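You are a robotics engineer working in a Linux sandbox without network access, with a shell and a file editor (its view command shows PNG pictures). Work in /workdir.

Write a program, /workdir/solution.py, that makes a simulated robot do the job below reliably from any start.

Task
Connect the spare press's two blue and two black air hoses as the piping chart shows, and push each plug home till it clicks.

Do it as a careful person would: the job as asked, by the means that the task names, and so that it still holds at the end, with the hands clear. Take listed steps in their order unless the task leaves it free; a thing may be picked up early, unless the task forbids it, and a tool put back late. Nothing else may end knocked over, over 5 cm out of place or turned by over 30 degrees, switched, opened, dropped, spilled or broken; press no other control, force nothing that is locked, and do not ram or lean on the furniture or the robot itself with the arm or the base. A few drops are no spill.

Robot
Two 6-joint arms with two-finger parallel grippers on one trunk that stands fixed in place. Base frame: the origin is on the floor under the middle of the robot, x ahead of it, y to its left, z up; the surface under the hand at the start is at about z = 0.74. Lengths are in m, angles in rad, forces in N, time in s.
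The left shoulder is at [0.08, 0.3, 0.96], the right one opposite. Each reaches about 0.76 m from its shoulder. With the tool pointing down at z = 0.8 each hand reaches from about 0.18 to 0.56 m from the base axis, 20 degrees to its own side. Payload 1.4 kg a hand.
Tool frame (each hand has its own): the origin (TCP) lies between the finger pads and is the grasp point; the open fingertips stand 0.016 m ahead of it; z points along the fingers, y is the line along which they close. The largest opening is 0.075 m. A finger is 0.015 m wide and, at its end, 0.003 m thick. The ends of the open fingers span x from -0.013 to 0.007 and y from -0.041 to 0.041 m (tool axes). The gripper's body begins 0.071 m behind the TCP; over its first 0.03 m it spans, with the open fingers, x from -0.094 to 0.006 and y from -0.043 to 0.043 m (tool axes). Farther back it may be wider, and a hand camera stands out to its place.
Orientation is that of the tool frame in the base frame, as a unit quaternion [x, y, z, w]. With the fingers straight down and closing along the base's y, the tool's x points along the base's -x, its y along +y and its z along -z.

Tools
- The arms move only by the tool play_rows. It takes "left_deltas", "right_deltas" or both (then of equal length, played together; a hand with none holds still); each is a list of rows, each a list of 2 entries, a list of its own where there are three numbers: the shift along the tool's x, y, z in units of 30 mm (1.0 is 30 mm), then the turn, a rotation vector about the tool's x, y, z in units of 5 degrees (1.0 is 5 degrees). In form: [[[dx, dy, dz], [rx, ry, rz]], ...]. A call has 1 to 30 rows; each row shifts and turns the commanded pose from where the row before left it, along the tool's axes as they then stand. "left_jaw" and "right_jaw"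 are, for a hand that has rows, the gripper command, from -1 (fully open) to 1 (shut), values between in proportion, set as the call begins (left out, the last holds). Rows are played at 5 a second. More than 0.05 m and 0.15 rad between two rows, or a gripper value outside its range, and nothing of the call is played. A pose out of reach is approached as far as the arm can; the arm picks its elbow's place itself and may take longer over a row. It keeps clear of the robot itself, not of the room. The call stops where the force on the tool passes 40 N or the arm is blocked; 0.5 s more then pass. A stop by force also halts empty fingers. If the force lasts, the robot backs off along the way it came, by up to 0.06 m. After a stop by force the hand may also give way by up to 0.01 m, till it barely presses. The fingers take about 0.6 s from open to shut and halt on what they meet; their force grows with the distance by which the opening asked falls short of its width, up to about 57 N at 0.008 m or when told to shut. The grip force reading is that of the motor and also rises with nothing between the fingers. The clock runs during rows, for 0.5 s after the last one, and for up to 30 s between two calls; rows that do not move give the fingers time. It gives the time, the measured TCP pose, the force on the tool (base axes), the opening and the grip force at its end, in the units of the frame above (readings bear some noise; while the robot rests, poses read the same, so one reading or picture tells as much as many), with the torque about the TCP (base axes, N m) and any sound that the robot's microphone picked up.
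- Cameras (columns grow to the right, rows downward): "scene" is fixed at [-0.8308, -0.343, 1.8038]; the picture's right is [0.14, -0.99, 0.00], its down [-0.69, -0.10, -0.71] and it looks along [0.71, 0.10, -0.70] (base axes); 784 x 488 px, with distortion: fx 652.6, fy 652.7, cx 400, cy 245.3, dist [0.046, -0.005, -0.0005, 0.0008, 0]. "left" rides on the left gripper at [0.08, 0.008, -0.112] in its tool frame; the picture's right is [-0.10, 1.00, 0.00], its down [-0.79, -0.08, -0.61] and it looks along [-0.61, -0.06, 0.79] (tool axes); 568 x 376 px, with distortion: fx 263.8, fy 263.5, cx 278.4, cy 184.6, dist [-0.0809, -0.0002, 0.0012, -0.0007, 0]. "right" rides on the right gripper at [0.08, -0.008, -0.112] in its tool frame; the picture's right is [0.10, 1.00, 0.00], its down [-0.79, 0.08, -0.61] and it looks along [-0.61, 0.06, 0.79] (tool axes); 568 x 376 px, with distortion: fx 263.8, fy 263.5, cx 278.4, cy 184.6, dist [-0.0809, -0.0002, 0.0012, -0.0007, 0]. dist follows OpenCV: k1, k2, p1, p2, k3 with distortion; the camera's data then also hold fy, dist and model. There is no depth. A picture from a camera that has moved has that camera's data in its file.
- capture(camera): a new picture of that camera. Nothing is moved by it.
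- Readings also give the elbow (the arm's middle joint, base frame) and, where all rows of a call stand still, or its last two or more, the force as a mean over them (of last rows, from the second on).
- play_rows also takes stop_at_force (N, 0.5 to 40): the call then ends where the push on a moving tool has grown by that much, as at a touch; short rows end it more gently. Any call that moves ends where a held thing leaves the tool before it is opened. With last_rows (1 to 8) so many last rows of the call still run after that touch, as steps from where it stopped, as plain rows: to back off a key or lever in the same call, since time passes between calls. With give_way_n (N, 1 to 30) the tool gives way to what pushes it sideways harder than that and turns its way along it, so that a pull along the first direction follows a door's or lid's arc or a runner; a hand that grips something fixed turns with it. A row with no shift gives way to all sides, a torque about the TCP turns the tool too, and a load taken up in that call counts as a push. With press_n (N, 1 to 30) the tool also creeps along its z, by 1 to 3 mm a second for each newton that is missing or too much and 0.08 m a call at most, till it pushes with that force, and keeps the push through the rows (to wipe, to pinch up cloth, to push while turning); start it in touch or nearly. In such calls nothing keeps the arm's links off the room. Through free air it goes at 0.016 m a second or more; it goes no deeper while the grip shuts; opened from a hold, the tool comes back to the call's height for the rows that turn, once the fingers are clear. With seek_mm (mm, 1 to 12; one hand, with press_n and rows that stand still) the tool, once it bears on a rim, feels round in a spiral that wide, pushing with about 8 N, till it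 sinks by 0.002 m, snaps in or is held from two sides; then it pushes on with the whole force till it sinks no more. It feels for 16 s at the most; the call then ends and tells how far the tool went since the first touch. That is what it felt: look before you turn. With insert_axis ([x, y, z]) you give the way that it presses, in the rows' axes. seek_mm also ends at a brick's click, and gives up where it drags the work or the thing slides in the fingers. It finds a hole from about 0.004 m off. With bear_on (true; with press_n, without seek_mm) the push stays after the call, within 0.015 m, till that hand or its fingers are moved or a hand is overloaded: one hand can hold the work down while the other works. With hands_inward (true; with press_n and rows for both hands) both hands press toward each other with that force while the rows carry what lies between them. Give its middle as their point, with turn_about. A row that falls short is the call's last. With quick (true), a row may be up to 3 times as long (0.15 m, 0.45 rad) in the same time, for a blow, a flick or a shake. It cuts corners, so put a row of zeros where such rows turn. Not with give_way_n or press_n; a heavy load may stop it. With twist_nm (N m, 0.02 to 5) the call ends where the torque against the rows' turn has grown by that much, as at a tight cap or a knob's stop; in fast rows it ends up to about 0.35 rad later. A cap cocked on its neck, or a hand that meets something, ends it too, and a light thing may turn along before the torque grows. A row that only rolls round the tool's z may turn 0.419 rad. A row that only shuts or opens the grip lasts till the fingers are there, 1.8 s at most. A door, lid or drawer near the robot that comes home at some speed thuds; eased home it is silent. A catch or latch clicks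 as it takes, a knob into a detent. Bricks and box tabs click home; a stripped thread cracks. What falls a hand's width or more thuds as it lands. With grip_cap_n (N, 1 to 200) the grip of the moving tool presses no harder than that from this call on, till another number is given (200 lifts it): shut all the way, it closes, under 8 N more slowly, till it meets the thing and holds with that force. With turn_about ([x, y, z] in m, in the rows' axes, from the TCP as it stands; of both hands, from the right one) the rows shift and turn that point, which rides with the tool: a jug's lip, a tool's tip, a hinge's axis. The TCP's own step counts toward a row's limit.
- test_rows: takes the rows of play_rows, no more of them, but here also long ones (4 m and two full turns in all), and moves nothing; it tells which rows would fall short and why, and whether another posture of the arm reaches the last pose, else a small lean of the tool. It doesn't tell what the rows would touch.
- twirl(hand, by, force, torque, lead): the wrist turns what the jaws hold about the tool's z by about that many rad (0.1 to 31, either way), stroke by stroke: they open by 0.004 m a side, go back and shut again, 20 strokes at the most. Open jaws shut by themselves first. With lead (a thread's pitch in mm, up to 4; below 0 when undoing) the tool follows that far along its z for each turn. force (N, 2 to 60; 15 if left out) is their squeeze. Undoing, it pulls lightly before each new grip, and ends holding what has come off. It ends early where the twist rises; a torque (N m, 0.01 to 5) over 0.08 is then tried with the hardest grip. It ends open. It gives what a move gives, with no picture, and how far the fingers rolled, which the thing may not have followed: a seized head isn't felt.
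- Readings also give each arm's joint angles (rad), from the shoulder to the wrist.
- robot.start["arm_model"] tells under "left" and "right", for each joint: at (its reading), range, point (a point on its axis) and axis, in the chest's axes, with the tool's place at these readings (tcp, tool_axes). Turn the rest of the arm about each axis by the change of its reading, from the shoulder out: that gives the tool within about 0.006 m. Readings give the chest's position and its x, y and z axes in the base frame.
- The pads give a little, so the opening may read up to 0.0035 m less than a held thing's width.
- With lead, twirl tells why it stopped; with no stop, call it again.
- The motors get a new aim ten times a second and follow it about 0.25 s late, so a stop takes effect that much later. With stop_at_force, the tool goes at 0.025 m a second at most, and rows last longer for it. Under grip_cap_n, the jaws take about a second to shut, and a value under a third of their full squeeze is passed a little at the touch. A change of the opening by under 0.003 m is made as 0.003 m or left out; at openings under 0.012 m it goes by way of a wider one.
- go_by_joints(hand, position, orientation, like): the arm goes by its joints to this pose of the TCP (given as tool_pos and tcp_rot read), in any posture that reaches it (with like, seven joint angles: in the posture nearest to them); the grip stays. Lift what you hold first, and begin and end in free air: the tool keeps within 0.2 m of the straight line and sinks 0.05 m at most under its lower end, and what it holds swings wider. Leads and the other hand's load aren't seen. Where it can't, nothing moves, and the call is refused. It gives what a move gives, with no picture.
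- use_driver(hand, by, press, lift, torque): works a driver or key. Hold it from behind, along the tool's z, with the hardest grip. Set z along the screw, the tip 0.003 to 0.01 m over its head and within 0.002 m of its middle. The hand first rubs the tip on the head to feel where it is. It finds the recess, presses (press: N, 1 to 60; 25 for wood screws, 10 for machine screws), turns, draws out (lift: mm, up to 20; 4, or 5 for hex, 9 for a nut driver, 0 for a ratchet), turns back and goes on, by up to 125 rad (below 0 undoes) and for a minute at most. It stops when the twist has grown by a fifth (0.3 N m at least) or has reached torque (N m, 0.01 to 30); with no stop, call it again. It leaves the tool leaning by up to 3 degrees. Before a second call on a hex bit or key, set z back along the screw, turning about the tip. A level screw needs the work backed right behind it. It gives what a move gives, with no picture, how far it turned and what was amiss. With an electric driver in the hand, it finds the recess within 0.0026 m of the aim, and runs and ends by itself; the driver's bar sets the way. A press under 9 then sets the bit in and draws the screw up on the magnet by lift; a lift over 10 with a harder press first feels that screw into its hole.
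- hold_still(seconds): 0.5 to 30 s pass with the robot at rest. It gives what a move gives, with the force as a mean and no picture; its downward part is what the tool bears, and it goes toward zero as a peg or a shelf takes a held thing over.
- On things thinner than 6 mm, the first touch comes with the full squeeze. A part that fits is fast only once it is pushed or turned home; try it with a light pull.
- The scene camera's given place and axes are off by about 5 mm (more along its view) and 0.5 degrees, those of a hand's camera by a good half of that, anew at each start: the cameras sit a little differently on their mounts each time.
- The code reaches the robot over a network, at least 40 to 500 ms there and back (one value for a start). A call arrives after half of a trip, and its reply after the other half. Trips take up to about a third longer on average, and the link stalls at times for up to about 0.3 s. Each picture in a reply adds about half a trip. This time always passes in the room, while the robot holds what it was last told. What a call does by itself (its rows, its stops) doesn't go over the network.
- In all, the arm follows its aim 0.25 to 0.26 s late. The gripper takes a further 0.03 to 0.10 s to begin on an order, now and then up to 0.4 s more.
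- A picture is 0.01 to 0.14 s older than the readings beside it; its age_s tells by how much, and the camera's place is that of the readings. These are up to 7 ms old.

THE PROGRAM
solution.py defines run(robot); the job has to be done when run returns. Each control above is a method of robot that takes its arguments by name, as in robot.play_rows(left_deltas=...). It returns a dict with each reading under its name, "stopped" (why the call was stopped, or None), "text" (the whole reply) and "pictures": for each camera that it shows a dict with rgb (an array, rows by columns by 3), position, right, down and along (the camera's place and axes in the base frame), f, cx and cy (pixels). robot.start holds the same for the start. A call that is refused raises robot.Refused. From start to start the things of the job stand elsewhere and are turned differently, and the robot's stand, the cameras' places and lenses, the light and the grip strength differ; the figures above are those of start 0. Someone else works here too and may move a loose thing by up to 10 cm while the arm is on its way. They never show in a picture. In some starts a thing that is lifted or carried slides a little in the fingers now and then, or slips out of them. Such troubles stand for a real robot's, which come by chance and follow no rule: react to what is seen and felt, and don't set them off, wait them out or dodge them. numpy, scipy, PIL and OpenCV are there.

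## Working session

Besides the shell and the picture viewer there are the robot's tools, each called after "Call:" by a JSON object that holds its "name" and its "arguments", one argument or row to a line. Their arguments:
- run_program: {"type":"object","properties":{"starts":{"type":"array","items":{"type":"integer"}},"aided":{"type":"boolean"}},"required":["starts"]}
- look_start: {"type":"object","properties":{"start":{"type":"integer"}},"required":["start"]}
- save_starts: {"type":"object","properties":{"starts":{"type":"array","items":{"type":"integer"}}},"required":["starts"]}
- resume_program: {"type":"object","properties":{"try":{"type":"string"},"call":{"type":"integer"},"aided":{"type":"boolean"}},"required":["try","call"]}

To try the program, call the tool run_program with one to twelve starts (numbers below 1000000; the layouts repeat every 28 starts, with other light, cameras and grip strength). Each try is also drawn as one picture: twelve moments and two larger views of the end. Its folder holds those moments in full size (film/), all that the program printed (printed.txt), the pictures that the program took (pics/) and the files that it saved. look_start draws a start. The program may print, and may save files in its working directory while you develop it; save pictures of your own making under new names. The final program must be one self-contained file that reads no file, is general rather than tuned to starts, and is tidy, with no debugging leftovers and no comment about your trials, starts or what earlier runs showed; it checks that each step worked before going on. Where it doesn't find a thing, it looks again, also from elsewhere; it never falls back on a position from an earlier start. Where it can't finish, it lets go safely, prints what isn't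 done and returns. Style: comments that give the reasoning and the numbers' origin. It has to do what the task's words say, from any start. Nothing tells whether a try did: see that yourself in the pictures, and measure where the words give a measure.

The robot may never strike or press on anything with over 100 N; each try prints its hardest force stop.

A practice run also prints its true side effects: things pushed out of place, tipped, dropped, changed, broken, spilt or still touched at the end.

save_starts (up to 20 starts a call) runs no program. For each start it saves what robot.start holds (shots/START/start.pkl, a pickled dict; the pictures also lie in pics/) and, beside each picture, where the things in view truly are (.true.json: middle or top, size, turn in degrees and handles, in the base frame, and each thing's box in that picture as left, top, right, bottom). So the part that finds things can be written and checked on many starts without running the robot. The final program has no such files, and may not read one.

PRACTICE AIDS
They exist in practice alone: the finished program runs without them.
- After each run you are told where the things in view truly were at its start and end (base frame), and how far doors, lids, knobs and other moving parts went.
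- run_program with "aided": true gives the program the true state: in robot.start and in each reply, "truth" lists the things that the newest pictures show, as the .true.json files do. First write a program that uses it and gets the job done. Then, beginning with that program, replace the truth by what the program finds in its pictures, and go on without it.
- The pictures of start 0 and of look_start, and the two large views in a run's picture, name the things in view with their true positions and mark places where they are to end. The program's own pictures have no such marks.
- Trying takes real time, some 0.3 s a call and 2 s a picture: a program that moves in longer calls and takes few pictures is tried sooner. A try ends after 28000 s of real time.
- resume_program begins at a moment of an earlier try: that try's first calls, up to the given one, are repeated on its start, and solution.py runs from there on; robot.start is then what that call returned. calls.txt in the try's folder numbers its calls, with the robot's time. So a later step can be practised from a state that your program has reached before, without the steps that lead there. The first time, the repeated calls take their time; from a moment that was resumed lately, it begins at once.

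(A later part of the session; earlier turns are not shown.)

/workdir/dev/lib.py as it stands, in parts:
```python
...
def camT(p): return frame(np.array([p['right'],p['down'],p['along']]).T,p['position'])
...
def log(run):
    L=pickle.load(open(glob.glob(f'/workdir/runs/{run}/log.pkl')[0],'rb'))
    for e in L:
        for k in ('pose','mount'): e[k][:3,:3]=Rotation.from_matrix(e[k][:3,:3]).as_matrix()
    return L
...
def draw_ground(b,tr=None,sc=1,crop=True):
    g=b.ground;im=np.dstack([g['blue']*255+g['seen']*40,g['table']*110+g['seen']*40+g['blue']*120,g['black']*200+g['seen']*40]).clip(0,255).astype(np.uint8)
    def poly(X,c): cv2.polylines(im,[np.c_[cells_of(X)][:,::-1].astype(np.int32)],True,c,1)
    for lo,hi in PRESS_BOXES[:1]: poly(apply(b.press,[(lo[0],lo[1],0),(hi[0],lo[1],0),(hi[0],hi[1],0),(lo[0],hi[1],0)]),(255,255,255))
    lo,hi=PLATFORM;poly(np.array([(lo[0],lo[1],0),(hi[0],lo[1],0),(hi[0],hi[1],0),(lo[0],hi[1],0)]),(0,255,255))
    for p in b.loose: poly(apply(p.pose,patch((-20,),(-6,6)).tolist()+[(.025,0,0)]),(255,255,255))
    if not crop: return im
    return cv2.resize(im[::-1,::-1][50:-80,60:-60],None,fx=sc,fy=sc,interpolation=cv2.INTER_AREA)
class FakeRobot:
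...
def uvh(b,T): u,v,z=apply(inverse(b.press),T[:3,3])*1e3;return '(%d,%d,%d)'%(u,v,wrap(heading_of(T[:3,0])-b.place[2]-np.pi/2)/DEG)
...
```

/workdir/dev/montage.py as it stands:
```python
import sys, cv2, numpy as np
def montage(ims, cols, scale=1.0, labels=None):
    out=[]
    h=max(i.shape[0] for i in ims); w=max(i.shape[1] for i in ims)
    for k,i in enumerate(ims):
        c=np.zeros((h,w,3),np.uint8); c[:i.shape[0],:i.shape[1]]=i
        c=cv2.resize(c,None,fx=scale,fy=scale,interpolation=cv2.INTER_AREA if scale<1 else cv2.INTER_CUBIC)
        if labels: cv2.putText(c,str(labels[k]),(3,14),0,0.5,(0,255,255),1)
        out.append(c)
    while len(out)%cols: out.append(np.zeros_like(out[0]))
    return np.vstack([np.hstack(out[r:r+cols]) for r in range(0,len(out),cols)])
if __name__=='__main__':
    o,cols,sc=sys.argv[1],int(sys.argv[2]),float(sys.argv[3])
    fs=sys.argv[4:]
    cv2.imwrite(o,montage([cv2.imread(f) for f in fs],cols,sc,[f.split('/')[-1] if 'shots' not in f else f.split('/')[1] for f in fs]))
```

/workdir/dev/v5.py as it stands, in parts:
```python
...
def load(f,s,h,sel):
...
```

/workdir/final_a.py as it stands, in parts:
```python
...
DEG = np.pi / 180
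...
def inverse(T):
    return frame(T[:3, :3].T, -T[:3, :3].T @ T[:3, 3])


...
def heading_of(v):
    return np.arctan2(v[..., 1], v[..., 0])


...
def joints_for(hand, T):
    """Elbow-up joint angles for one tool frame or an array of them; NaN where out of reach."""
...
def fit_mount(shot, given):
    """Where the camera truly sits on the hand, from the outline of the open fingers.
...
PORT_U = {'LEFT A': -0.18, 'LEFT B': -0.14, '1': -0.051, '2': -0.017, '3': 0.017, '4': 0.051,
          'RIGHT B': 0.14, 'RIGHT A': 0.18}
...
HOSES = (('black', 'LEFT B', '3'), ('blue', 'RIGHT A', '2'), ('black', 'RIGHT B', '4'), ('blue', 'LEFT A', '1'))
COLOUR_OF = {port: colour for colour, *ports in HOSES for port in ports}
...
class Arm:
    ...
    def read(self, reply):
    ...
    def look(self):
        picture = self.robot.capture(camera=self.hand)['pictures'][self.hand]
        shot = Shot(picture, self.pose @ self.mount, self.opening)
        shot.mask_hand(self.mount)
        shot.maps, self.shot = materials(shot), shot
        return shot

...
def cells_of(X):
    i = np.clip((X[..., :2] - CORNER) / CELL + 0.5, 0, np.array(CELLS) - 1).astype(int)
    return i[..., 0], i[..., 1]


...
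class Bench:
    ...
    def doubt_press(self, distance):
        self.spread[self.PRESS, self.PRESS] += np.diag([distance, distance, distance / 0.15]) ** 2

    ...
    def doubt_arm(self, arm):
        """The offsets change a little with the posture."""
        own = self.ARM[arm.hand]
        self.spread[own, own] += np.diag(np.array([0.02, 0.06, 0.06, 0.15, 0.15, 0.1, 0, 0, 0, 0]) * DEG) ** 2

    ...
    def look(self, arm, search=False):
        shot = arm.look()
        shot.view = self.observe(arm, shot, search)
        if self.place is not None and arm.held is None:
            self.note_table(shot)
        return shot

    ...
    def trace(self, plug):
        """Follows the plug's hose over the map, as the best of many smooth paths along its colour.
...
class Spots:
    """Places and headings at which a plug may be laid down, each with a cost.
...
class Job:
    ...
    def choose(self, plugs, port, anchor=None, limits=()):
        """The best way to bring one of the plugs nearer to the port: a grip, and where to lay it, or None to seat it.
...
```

```bash
cd /workdir && cat > dev/replay.py <<'EOF'
exec(open('/workdir/dev/lib.py').read())
# rebuilds the map of an unlogged run from its pictures; saves a log.pkl like the hook's
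import os
run=sys.argv[1]
files=sorted((int(os.path.basename(f).split('_')[0]),f) for f in glob.glob(f'runs/{run}/pics/*.json') if not os.path.basename(f).startswith('000'))
job=Job(FakeRobot(0));b=job.bench;groups=[];last=None
for h,a in b.arms.items():
    p=json.load(open(f'runs/{run}/pics/000_{h}.json'));a.first=joints_for(h,camT(p)@inverse(a.given_mount))
for n,f in files:
    p=json.load(open(f));h=f.split('_')[-1][:-5];T=camT(p)@inverse(b.arms[h].given_mount);hi=T[2,3]>.9
    if last is None or hi and not last: groups.append([[],[]])
    groups[-1][not hi].append((n,h[0],'(%d,%d,%d|%d)'%(*(T[:3,3]*1e3),heading_of(-T[:3,0])/DEG)));last=hi
for hi,lo in groups: print(hi[0][0],'-',hi[-1][0],''.join(x[1] for x in hi),'|',*(lo[min(2,len(lo)-1)] if lo else ()),'..%d..'%len(lo),*(lo[-1] if len(lo)>5 else ()))
EOF
python3 dev/replay.py 076_start202; echo; python3 dev/replay.py 076_start206;echo; python3 dev/replay.py 076_start210
```

```text
1 - 63 lrlllllrrrrlrlrlrll | 71 l (301,433,790|25) ..2..
104 - 111 llll | 128 l (452,288,757|-14) ..15.. 176 l (431,178,798|-8)
183 - 190 llll | 205 l (384,304,757|32) ..15.. 242 l (410,17,801|-8)
248 - 259 llrll | 268 r (394,-373,787|40) ..2..
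301 - 305 rrr | 312 r (476,-350,786|-16) ..2..
340 - 350 rrrrr | 358 r (233,-244,787|-84) ..2..
388 - 395 rrrr | 411 r (378,-308,756|58) ..17.. 463 r (395,-137,793|-5)
470 - 476 rrrr | 493 r (364,-266,755|-42) ..14.. 532 r (424,55,798|-4)
538 - 548 rrlrl | 554 l (294,558,789|91) ..2..
580 - 594 lllllll | 609 l (283,286,757|90) ..7.. 619 l (375,-113,794|-8)
638 - 659 lrlrlrrl | 676 l (246,319,757|77) ..14.. 711 l (400,-110,801|-7)
717 - 731 llrlrl | 735 r (387,-61,819|21) ..1..
741 - 763 lrlrlrrl | 785 r (388,-62,763|25) ..3..
806 - 814 rrrrr | 819 r (305,-112,786|39) ..2..
845 - 851 rrrr | 854 r (352,-158,815|-79) ..1..
859 - 895 rlrlrlllrllrlrl | 906 r (319,-99,787|-53) ..2..
934 - 942 rrrrr | 945 r (361,-144,816|-70) ..1..
951 - 969 rlrlrlll | 973 r (356,-175,817|-61) ..1..
979 - 1001 lrlrlrrl | 1007 r (248,-57,789|26) ..2..
1035 - 1043 rrrrr | 1057 r (340,-170,756|-70) ..21.. 1135 r (430,-13,799|-4)
1158 - 1178 lrlrlrrl | 1197 l (273,-203,767|-106) ..17.. 1278 l (416,-21,805|-5)
1284 - 1295 lrlr | 1302 r (475,-461,790|-104) ..2..
1331 - 1341 rrrrrr | 1356 r (256,-290,753|-113) ..3..
1377 - 1383 rrrr | 1397 r (278,-277,756|77) ..3..
1416 - 1428 rrrrrr | 1442 r (387,-202,756|-33) ..3..
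1461 - 1467 rrrr | 1481 r (286,-270,756|77) ..3..
1500 - 1511 rrrrrr | 1528 r (390,-201,756|-33) ..3..
1547 - 1553 rrrr | 1571 r (249,-258,756|65) ..4..
1602 - 1613 rrrrrr | 1630 r (386,-200,756|-32) ..4..
1663 - 1669 rrrr | 1685 r (285,-271,756|78) ..3..
1703 - 1714 rrrrrr | 1732 r (389,-189,755|-29) ..3..
1752 - 1758 rrrr | 1774 r (285,-273,756|78) ..3..
1794 - 1805 rrrrrr | 1820 r (388,-191,755|-28) ..3..
1841 - 1847 rrrr | 1861 r (285,-275,756|79) ..3..
1880 - 1891 rrrrrr | 1907 r (267,-297,755|-82) ..3..
1926 - 1933 rrrr | 1951 r (386,-277,756|118) ..3..
1970 - 1981 rrrrrr | 1996 r (262,-298,755|-86) ..3..
2015 - 2021 rrrr | 2037 r (390,-273,758|119) ..3..
2057 - 2068 rrrrrr | 2085 r (264,-294,755|-83) ..3..
2105 - 2111 rrrr | 2125 r (388,-276,758|118) ..3..
2144 - 2155 rrrrrr | 2172 r (260,-295,755|-85) ..4..
2205 - 2211 rrrr | 2229 r (388,-273,758|119) ..3..
2247 - 2259 rrrrrr | 2276 r (266,-294,755|-84) ..3..
2297 - 2303 rrrr | 2321 r (431,-203,755|-41) ..3..
2340 - 2351 rrrrrr | 2369 r (264,-297,755|-91) ..3..
2389 - 2395 rrrr | 2409 r (318,-289,756|95) ..3..
2428 - 2439 rrrrrr | 2453 r (265,-293,755|-84) ..3..
2472 - 2478 rrrr | 2495 r (388,-272,757|119) ..3..

1 - 57 lrlllllrrrrrlrlrrrl | 76 l (359,256,756|-7) ..14.. 117 l (413,120,797|7)
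124 - 132 llll | 147 l (341,240,756|53) ..14.. 187 l (419,-37,799|9)
195 - 205 llrl | 213 r (447,-284,786|41) ..2..
247 - 260 rrrllr | 269 r (380,-295,787|-115) ..2..
297 - 303 rrrr | 321 r (429,-384,756|20) ..16.. 362 r (427,-195,794|6)
368 - 377 rrrrr | 391 r (374,-363,757|-45) ..13.. 422 r (419,1,798|7)
429 - 441 rrlrr | 458 l (376,168,756|73) ..3..
480 - 488 lllll | 493 l (310,431,785|32) ..2..
520 - 539 llrlrrrl | 556 r (225,-240,756|59) ..3..
577 - 585 rrrrr | 603 r (385,-340,756|36) ..13.. 632 r (426,-154,797|6)
638 - 648 rrrrr | 663 r (370,-314,756|-49) ..14.. 700 r (423,-65,798|7)
707 - 717 rrrrr | 736 l (381,241,756|89) ..3..
757 - 765 lllll | 780 l (307,354,756|43) ..3..
801 - 809 lllll | 823 l (326,277,756|37) ..3..
843 - 851 lllll | 869 l (328,373,756|16) ..3..
889 - 897 lllll | 911 l (317,289,756|39) ..13.. 941 l (411,161,797|8)
948 - 956 lllll | 959 l (223,172,813|5) ..1..
964 - 1000 lrrlllrrlrllrrl | 1005 l (280,151,814|-10) ..1..
1010 - 1043 lrlrrllrlrlrl | 1047 l (280,145,816|-5) ..1..
1052 - 1085 lrlrrllrlrlrl | 1090 r (222,173,833|171) ..1..
1095 - 1131 rlrrlrrlrlrlrl | 1135 l (279,149,814|-10) ..1..
1140 - 1173 lrlrrllrlrlrl | 1177 l (215,157,817|-9) ..1..
1182 - 1215 lrlrrllrlrlrl | 1218 l (212,158,815|-8) ..1..
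1223 - 1256 lrlrrllrlrlrl | 1261 r (283,158,823|175) ..1..
1266 - 1301 rlrrlrrlrlrlrl | 1307 r (281,157,820|171) ..1..
1312 - 1347 rlrrlrrlrlrlrl | 1352 r (218,167,822|173) ..1..
1358 - 1393 rlrrlrrlrlrlrl | 1398 r (283,157,819|171) ..1..
1403 - 1442 rlrrlrrlrlrlrll | 1448 r (218,168,818|172) ..1..
1453 - 1489 rlrrlrrlrlrlrl | 1493 l (275,147,817|-4) ..1..
1498 - 1531 lrlrrllrlrlrl | 1535 l (217,161,815|1) ..1..
1540 - 1572 lrlrrllrlrlrl | 1576 l (279,145,819|-4) ..1..
1581 - 1614 lrlrrllrlrlrl | 1617 l (214,158,815|-8) ..1..
1622 - 1641 lrlrrllr | 1646 l (322,-66,822|30) ..1..
1651 - 1674 lrllrlrlr | 1687 l (369,-7,793|-124) ..2..
1717 - 1764 lrlrrrlrlrrlrlrlrl | 1768 r (326,-47,813|63) ..1..
1773 - 1812 rlrrlrrlrlrlrll | 1817 r (405,2,815|20) ..1..
1822 - 1859 rlrrlrrlrlrlrll | 1862 l (411,1,819|-157) ..1..
1867 - 1903 lrllrlrlllrlrl | 1906 r (261,-69,819|65) ..1..
1911 - 1944 rlrlrrrllrlrl | 1951 r (328,-112,787|-51) ..2..

1 - 44 lrlrrrrrrrrlrrl | 50 r (118,-513,853|-132) ..1..
76 - 76 r | 78 r (324,-262,852|53) ..1..
102 - 102 r | 105 r (141,-536,853|-132) ..1..
130 - 145 rrrrrr | 161 r (459,-182,754|-44) ..13.. 193 r (322,-300,792|-40)
200 - 209 rrrrr | 225 r (343,-172,754|5) ..5..
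254 - 265 rrrrr | 270 r (75,-597,788|-30) ..2..
300 - 317 rrrrrrr | 325 r (49,-584,786|165) ..2..
352 - 360 rrrrr | 378 r (-9,-664,759|-75) ..14.. 412 r (140,-548,792|-38)
418 - 428 rrrrr | 447 r (-15,-631,759|-102) ..16.. 512 r (250,-398,793|-37)
518 - 528 rrrrr | 537 r (452,1,788|-17) ..2..
569 - 579 rrlrr | 599 r (33,-683,759|-58) ..13.. 634 r (163,-516,794|-40)
641 - 649 rrrrr | 665 r (44,-600,757|-91) ..5..
693 - 703 rrrrr | 712 r (282,-60,786|-55) ..2..
737 - 743 rrrr | 753 l (304,-145,790|28) ..2..
779 - 787 lllr | 793 r (338,-4,787|4) ..2..
818 - 829 rrrlr | 837 l (305,-174,788|-4) ..2..
865 - 873 llrr | 878 r (321,14,787|-10) ..2..
905 - 916 rrrlr | 935 r (426,-199,754|-44) ..14.. 963 r (369,-280,794|-41)
985 - 1004 rrrrrlrr | 1020 r (399,-220,754|-82) ..14.. 1053 r (368,-278,791|-43)
1059 - 1065 rrrr | 1082 r (370,-162,754|19) ..13.. 1116 r (476,-375,861|48)
1143 - 1147 rrr | ..0..
```

```bash
cd /workdir && cat >> dev/lib.py <<'EOF'
def rebuilt(run,upto,plugged,ground=40):
    """bench of an unlogged run from its high pictures"""
    import os
    from PIL import Image
    files=sorted((int(os.path.basename(f).split('_')[0]),f) for f in glob.glob(f'/workdir/runs/{run}/pics/*.json') if not os.path.basename(f).startswith('000'))
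    job=Job(FakeRobot(0));b=job.bench
    def pic(f): return dict(json.load(open(f)),rgb=np.array(Image.open(f[:-4]+'png').convert('RGB')))
    for h,a in b.arms.items():
        p=json.load(open(f'/workdir/runs/{run}/pics/000_{h}.json'));a.first=a.q=joints_for(h,camT(p)@inverse(a.given_mount))
    H=[]
    for n,f in files:
        h=f.split('_')[-1][:-5];a=b.arms[h];T=camT(json.load(open(f)))@inverse(a.given_mount)
        if T[2,3]>.9 and n<=upto: H.append((n,f,a,joints_for(h,T)))
    keep=H[:14]+H[14:][-ground:]
    for i,(n,f,a,q) in enumerate(keep):
        a.q=q;a.opening=.075 if i<4 else .02;P=pic(f)
        a.robot=type('R',(),{'capture':lambda s,camera:{'pictures':{camera:P}}})()
        if i<2: a.mount=fit_mount(a.look(),a.given_mount)[0];continue
        if i==14: b.chart=b.press;b.plugged=set(plugged);b.loose=[];b.doubt_press(.02)
        b.doubt_arm(a);b.look(a,search=b.place is None)
    job.calibrated=True
    return job,b
EOF
cat > dev/d15.py <<'EOF'
exec(open('/workdir/dev/lib.py').read())
six=[p for p in PORT_U if p not in('LEFT A','1')]
ims=[]
for n in (1295,1341,1383,1428,1891):
    job,b=rebuilt('076_start202',n,six,24);print(n,b.place,' '.join(p.colour[2]+uvh(b,p.pose) for p in b.loose))
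    im=draw_ground(b,crop=False)
    for p in b.loose: cv2.polylines(im,[np.c_[cells_of(b.trace(p)[0])][:,::-1].astype(np.int32)],False,(0,255,0),1)
    ims.append(cv2.resize(im[::-1,::-1][130:360,200:720],None,fx=1.3,fy=1.3));pickle.dump((b.ground,),open('/tmp/g.pkl','wb'))
    old=Spots.best
    def best(s,g,*a):
        r=old(s,g,*a);print('    ',uvh(b,g.plug.pose),g.hand,g.flip,round(g.pitch/DEG),'%.2f'%g.plug.back,'->',uvh(b,r[0]),'%.1f'%r[1]);return r
    Spots.best=best;job.moves['LEFT A']=['right']*4
    g,s=job.choose(b.loose,'LEFT A');Spots.best=old
    print('  =>',g and (uvh(b,g.plug.pose),g.hand,g.flip),s is not None and uvh(b,s))
cv2.imwrite('/tmp/a.png',np.vstack([np.hstack(ims[:2]),np.hstack(ims[2:4]),np.hstack([ims[4],ims[4]*0])]))
EOF
time python3 dev/d15.py
```

```text
1295 [ 0.4995  0.028  -1.6567] u(362,138,39) u(377,145,43)
     (362,138,39) right 0 24 0.00 -> (319,-159,-75) 7.5
     (490,13,76) right 1 12 0.17 -> (189,-160,-90) 6.7
     (490,13,76) right 0 12 0.17 -> (185,-165,-75) 8.5
  => ('(490,13,76)', 'right', 1) (189,-160,-90)
1341 [ 0.4997  0.0277 -1.6573] u(340,-241,-111) u(351,-214,-107)
     (351,-214,-107) right 0 0 0.00 -> (319,-79,-59) 9.1
     (351,-214,-107) right 1 12 0.00 -> (319,-79,-59) 9.8
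  => ('(351,-214,-107)', 'right', 0) (319,-79,-59)
1383 [ 0.5     0.0277 -1.658 ] u(329,-191,-96) u(322,-86,-68)
     (329,-191,-96) right 1 12 0.00 -> (359,-200,-90) 9.6
     (329,-191,-96) right 0 6 0.00 -> (359,-200,-90) 10.3
  => ('(329,-191,-96)', 'right', 1) (359,-200,-90)
1428 [ 0.5001  0.0278 -1.6574] u(247,-82,-27) u(355,-195,-76)
     (355,-195,-76) right 0 12 0.00 -> (319,-79,-59) 9.7
     (355,-195,-76) right 1 12 0.00 -> (0,-240,-90) 10.4
  => ('(355,-195,-76)', 'right', 0) (319,-79,-59)
1891 [ 0.5019  0.0274 -1.6615] u(230,-81,-20) u(357,-195,-77)
     (357,-195,-77) right 0 12 0.00 -> (319,-79,-59) 11.6
     (357,-195,-77) right 1 12 0.00 -> (0,-240,-90) 11.2
  => ('(357,-195,-77)', 'right', 1) (0,-240,-90)
real	0m49.175s
user	1m6.265s
sys	0m0.613s
```

View /tmp/a.png

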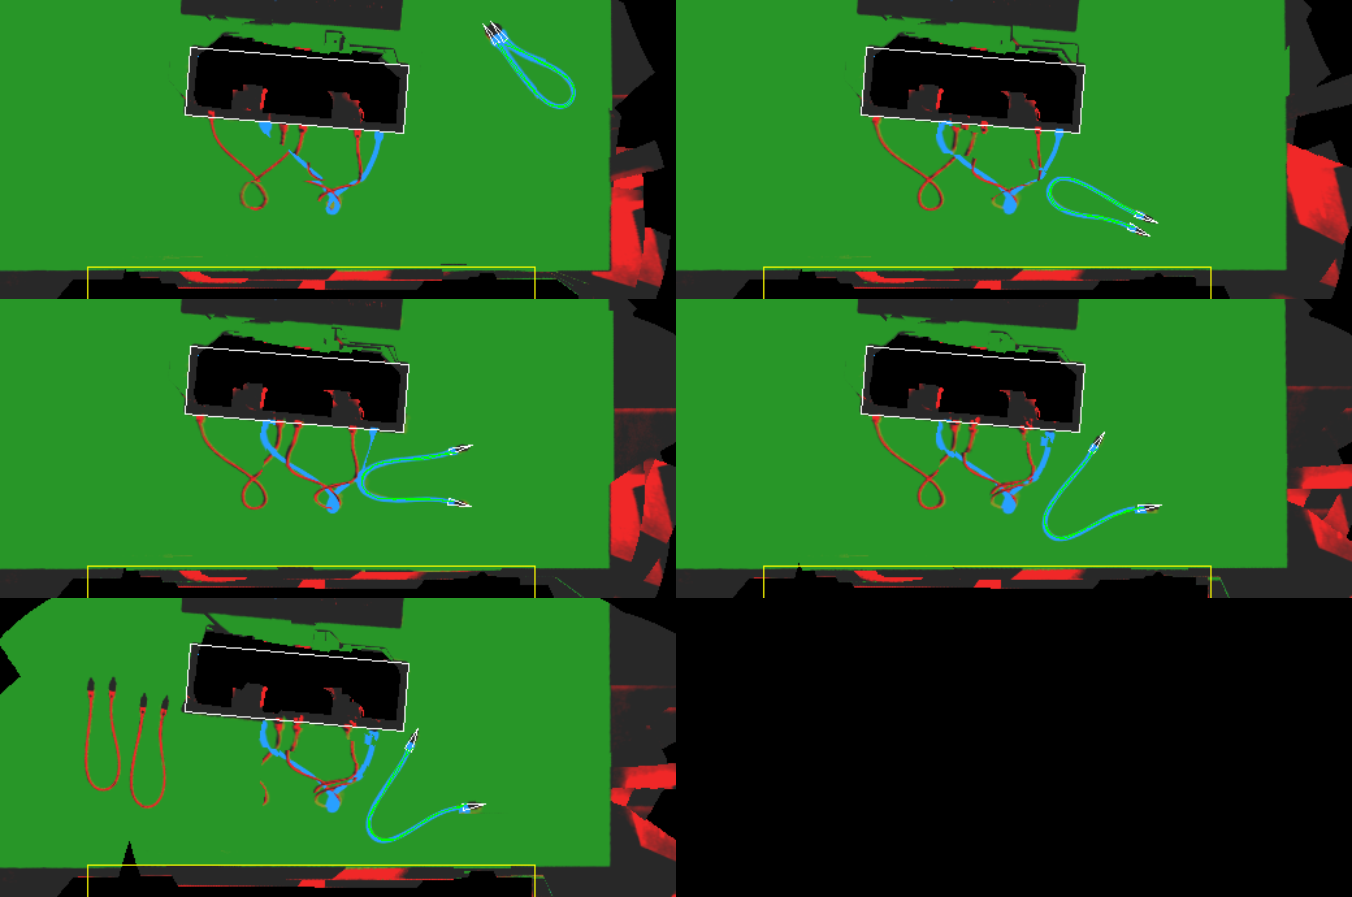

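```bash
cd /workdir && cat > dev/d16.py <<'EOF'
exec(open('/workdir/dev/lib.py').read())
# pictures of an unlogged run: RUN n,n,...
import os
ims=[]
for spec in sys.argv[1:]:
    run,ns=spec.split(':')
    for n in ns.split(','):
        f=min(glob.glob(f'runs/{run}/pics/*.png'),key=lambda f:abs(int(os.path.basename(f).split('_')[0])-int(n)))
        im=cv2.imread(f);im=cv2.resize((255*(im/255.)**.8).astype(np.uint8),(426,282));cv2.putText(im,os.path.basename(f),(4,14),0,.5,(0,255,255));ims.append(im)
while len(ims)%4: ims.append(ims[0]*0)
cv2.imwrite('/tmp/a.png',np.vstack([np.hstack(ims[i:i+4]) for i in range(0,len(ims),4)]))
EOF
python3 dev/d16.py 076_start206:480,482,484,520,523,707,757,759,801,803,843,845,889,891,948,950
```

```text
(no output)
```

View /tmp/a.png

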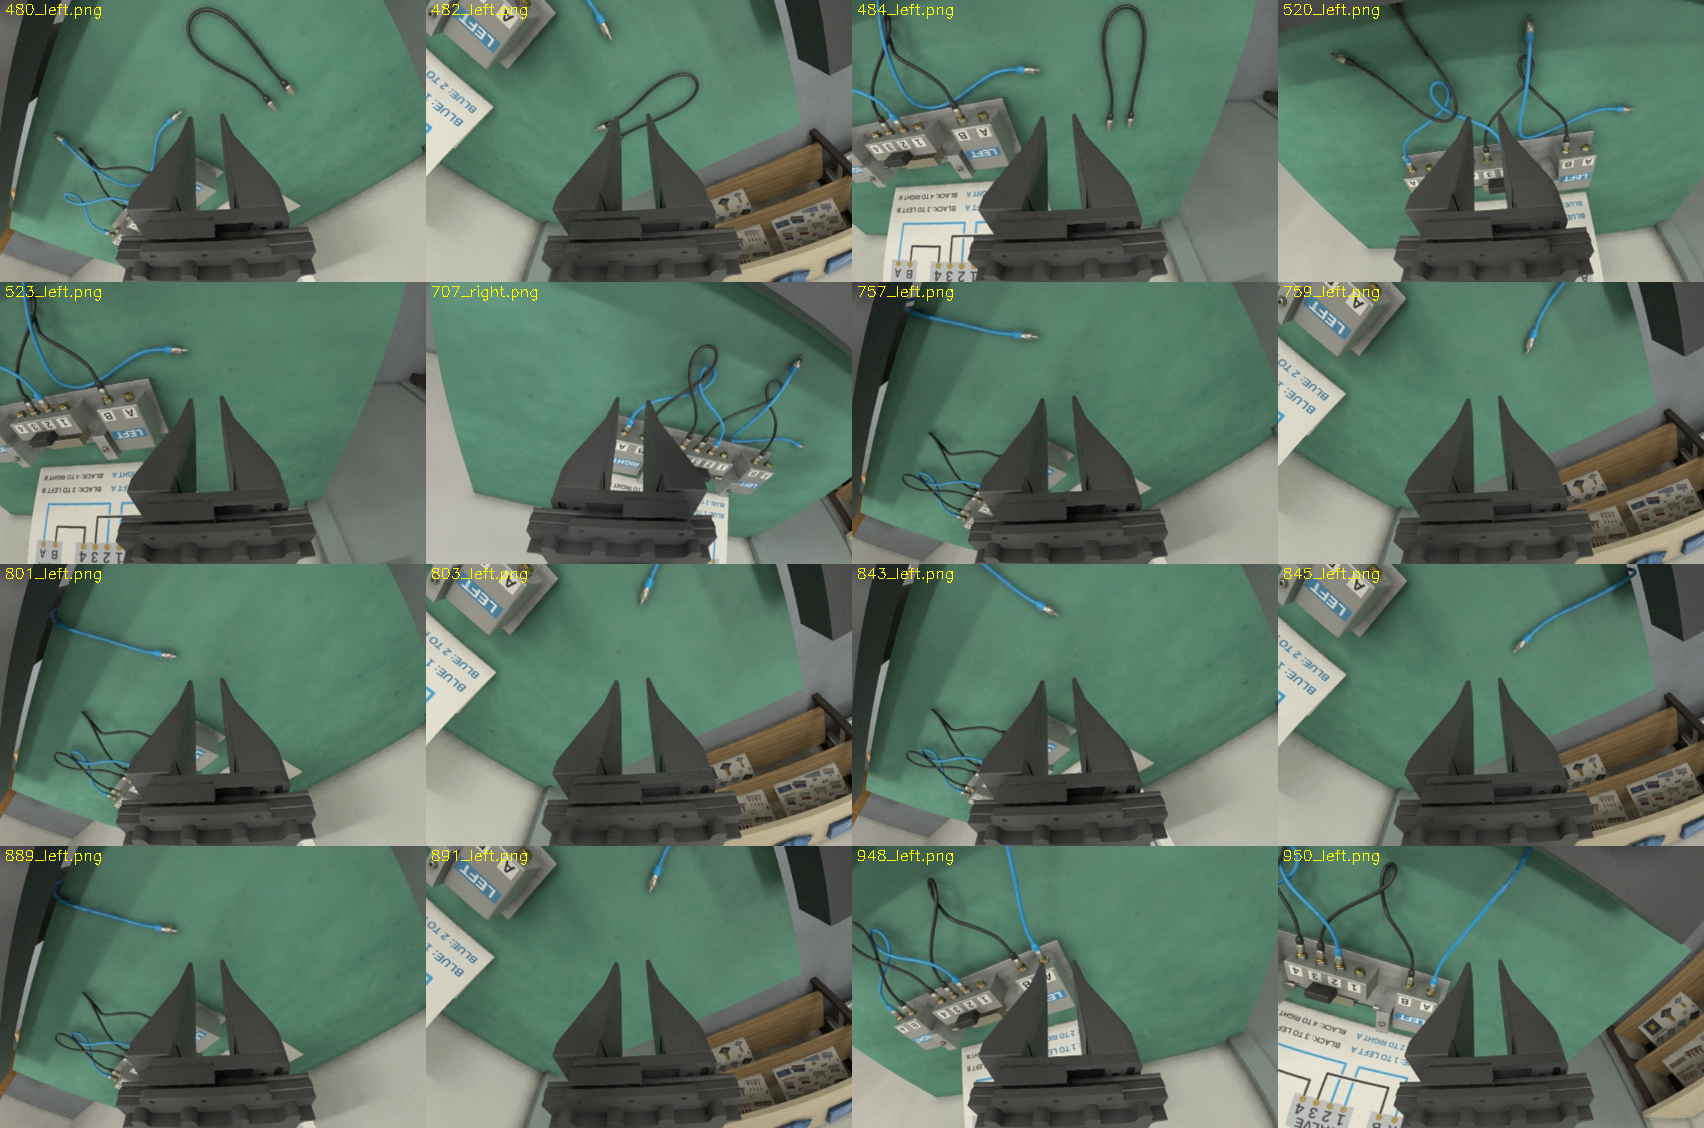

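```bash
cd /workdir && python3 dev/d16.py 076_start206:959,1005,1090,1261,1646,1687,956,952 076_start210:905,908,985,1059,1061,1063,1143,1145
```

```text
(no output)
```

View /tmp/a.png

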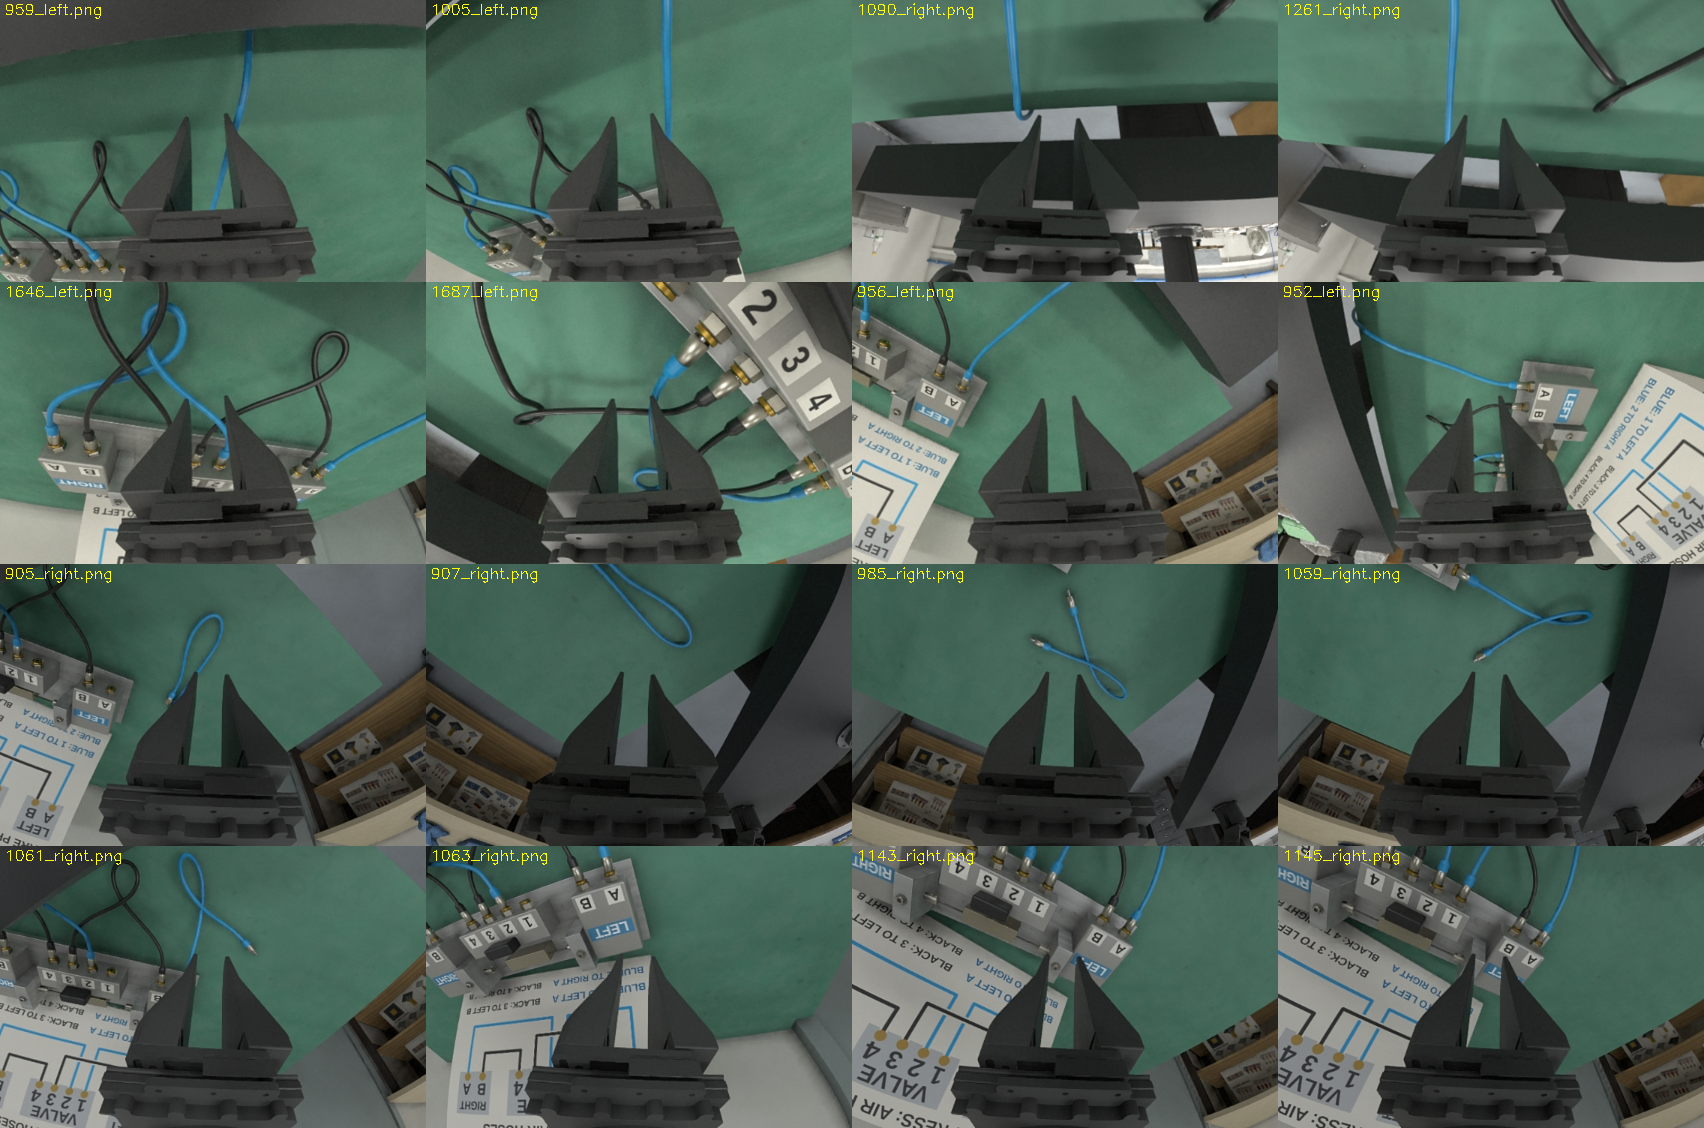

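```bash
cd /workdir && for r in 200 203 204 211; do echo $r; python3 dev/replay.py 076_start$r | cut -d'|' -f2- | tr '\n' ';' | sed 's/\.\.\([0-9]*\)\.\./ x\1/g'; echo; done; cat > dev/d15.py <<'EOF'
exec(open('/workdir/dev/lib.py').read())
# RUN:n:port:used:plugged-count
order=[p for h in HOSES for p in h[1:]];ims=[]
for spec in sys.argv[1:]:
    run,n,port,used,k=spec.split(':');port=port.replace('_',' ')
    job,b=rebuilt(run,int(n),order[:int(k)],24);print(spec,' '.join(p.colour[2]+uvh(b,p.pose) for p in b.loose))
    im=draw_ground(b,crop=False)
    for p in b.loose: cv2.polylines(im,[np.c_[cells_of(b.trace(p)[0])][:,::-1].astype(np.int32)],False,(0,255,0),1)
    ims.append(im[::-1,::-1][100:450,160:760])
    old=Spots.best
    def best(s,g,*a):
        r=old(s,g,*a);print('    ',uvh(b,g.plug.pose),g.hand,g.flip,round(g.pitch/DEG),'%.2f'%g.plug.back,'->',uvh(b,r[0]),'%.1f'%r[1]);return r
    Spots.best=best;job.moves[port]=[{'l':'left','r':'right'}[c] for c in used]
    g,s=job.choose([p for p in b.loose if p.colour==COLOUR_OF[port]],port);Spots.best=old
    print('  =>',g and (uvh(b,g.plug.pose),g.hand,g.flip),s is not None and uvh(b,s),flush=True)
while len(ims)%2: ims.append(ims[0]*0)
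cv2.imwrite('/tmp/a.png',np.vstack([np.hstack(ims[i:i+2]) for i in range(0,len(ims),2)]))
EOF
python3 dev/d15.py 076_start210:703:LEFT_A:r:6 076_start210:743:LEFT_A:rr:6 076_start210:787:LEFT_A:rrl:6 076_start210:829:LEFT_A:rrlr:6
```

```text
200
 65 l (312,389,787|-26)  x2; 119 l (471,297,758|12)  x15 160 l (447,192,796|-8); 193 l (408,314,757|31)  x14 231 l (422,34,797|-7); 261 r (446,-211,788|58)  x2; 311 r (359,-222,786|7)  x2; 358 r (238,130,792|96)  x2; 413 r (431,-319,755|-54)  x14 445 r (402,-126,792|-9); 476 r (339,-253,755|-46)  x14 509 r (435,67,799|-8); 538 l (220,484,785|-7)  x2; 608 l (382,9,756|55)  x3; 645 l (308,499,786|-8)  x2; 705 r (247,-114,760|35)  x3; 738 r (218,-218,788|28)  x2; 777 r (235,-315,787|-29)  x2; 815 r (344,-288,785|-34)  x2; 855 r (338,-505,786|1)  x2; 908 r (502,-322,755|-11)  x15 944 r (411,-88,792|-7); 977 l (284,-174,761|-93)  x18 1052 l (423,-2,800|-6); 1076 r (289,-534,785|-129)  x2; 1122 l (220,-224,796|-95)  x2; 1187 l (460,361,757|-14)  x16 1224 l (452,230,795|-7); 1255 l (427,371,758|26)  x15 1293 l (435,102,795|-9);  x0;
203
 67 l (225,331,786|14)  x2; 114 l (399,526,787|-17)  x2; 166 l (381,354,765|-45)  x3; 229 l (243,419,785|-36)  x2; 280 l (376,369,756|-9)  x15 316 l (377,132,794|7); 346 l (300,257,756|53)  x13 377 l (414,-20,796|7); 414 r (309,-366,760|9)  x3; 458 r (408,-296,790|49)  x2; 501 r (348,-502,791|35)  x2; 555 r (530,-268,759|17)  x13 585 r (449,-176,801|10); 602 r (388,-252,791|-13)  x2; 659 r (353,-362,760|-66)  x12 684 r (404,20,802|9); 709 l (237,553,786|-4)  x2; 770 r (260,-211,764|-106)  x3; 805 r (306,-377,791|-34)  x2; 851 r (330,-253,791|5)  x2; 893 r (321,-385,790|-7)  x2; 935 r (371,-248,790|-18)  x2; 984 r (397,-422,760|14)  x13 1013 r (443,-135,800|9); 1048 r (404,-273,759|-60)  x15 1095 r (421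,-47,800|10); 1117 l (346,264,786|47)  x2; 1165 l (380,455,756|-43)  x13 1192 l (368,171,794|8); 1221 l (281,274,756|50)  x15 1258 l (399,46,794|7);  x0;
204
 72 l (225,314,788|92)  x2; 132 l (438,315,755|-4)  x14 165 l (456,168,794|-4); 196 l (421,311,755|31)  x15 237 l (448,12,796|-5); 277 r (369,-278,755|-44)  x3; 327 r (392,-378,786|-54)  x2; 370 r (269,-185,787|-59)  x2; 423 r (392,-349,755|37)  x16 470 r (438,-152,794|-1); 502 r (379,-296,755|-50)  x7 512 r (427,46,791|-3); 575 r (384,-277,756|-51)  x7 585 r (431,48,803|-3); 648 r (386,-278,756|-53)  x26 744 r (456,42,798|-2); 768 l (282,526,785|-44)  x2; 813 r (237,4,784|94)  x2; 858 r (269,-521,785|28)  x2; 911 r (491,-292,755|-8)  x22 985 r (440,-112,796|-2); 1017 r (389,-246,756|-48)  x14 1048 r (447,-23,796|-1); 1072 l (283,274,783|-53)  x2; 1127 l (505,377,756|-7)  x14 1163 l (463,208,795|-4); 1195 l (419,340,755|33)  x15 1227 l (453,79,794|-3);  x0;
211
 84 l (446,283,754|14)  x14 119 l (458,149,793|-1); 149 l (391,273,754|45)  x14 189 l (456,-4,793|-2); 225 r (457,-283,756|-36)  x3; 271 r (410,-397,784|101)  x2; 312 r (514,-221,816|13)  x1; 349 r (349,-267,784|55)  x2; 403 r (422,-448,757|-55)  x19 462 r (452,-174,795|-3); 498 r (340,-371,756|-73)  x14 535 r (457,20,799|0); 561 l (313,382,782|-23)  x2; 613 l (382,276,755|73)  x3; 653 r (213,80,790|25)  x2; 714 r (327,-331,767|42)  x14 754 r (454,-135,796|-1); 786 r (402,-253,756|-45)  x14 821 r (456,-47,798|0); 840 l (241,252,789|-18)  x2; 875 l (321,302,812|70)  x1; 910 l (330,326,780|-109)  x2; 963 l (483,398,755|-58)  x15 995 l (458,188,791|-1); 1024 l (375,267,754|97)  x19 1083 l (459,62,792|-2);  x0;
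076_start210:703:LEFT_A:r:6 u(-361,-84,0) u(-398,-104,21)
     (-312,-258,-17) left 0 12 0.17 -> (-325,-174,-14) 8.3
     (-312,-258,-17) right 0 12 0.17 -> (-240,-127,29) 5.8
     (-312,-258,-17) right 1 12 0.17 -> (-325,-174,-14) 7.9
     (-398,-104,21) left 0 24 0.00 -> (-280,-120,0) 8.8
     (-361,-84,0) right 1 -10 0.00 -> (-320,0,-14) 6.0
     (-398,-104,21) right 0 12 0.00 -> (-360,0,29) 4.3
  => ('(-312,-258,-17)', 'right', 0) (-240,-127,29)
076_start210:743:LEFT_A:rr:6 u(-317,-8,19) u(-289,-9,0)
     (-227,-160,-3) right 0 12 0.17 -> (-360,-250,0) 6.4
     (-227,-160,-3) right 1 0 0.17 -> (-360,-250,0) 6.3
     (-264,-183,52) left 1 12 0.17 -> (-308,-268,45) 7.8
     (-227,-160,-3) left 0 24 0.17 -> (-360,-250,0) 4.9
     (-289,-9,0) right 0 12 0.00 -> (-400,-80,14) 3.8
  => ('(-227,-160,-3)', 'left', 0) (-360,-250,0)
076_start210:787:LEFT_A:rrl:6 u(-386,-105,2) u(-526,-135,53)
     (-389,-251,23) left 0 12 0.17 -> (-280,-210,0) 6.8
     (-422,-263,9) right 1 12 0.16 -> (-360,-204,0) 6.6
     (-389,-251,23) right 0 12 0.17 -> (-237,-153,14) 5.1
     (-398,-238,44) left 1 -10 0.16 -> (-255,-167,45) 10.0
     (-526,-135,53) left 0 24 0.00 -> (-280,-120,-14) 6.1
     (-386,-105,2) right 0 12 0.00 -> (-360,0,29) 3.6
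     (-386,-105,2) right 1 -10 0.00 -> (-320,-40,-14) 5.1
  => ('(-389,-251,23)', 'right', 0) (-237,-153,14)
076_start210:829:LEFT_A:rrlr:6 u(-315,-25,23) u(-281,4,13)
     (-238,-152,41) left 0 18 0.16 -> (-396,-248,14) 4.9
     (-227,-162,39) right 0 6 0.17 -> (-440,-250,0) 6.0
     (-315,-25,23) right 0 12 0.00 -> (-400,-79,14) 3.7
     (-227,-162,39) left 1 -10 0.17 -> (-308,-228,45) 6.8
  => ('(-238,-152,41)', 'left', 0) (-396,-248,14)
```

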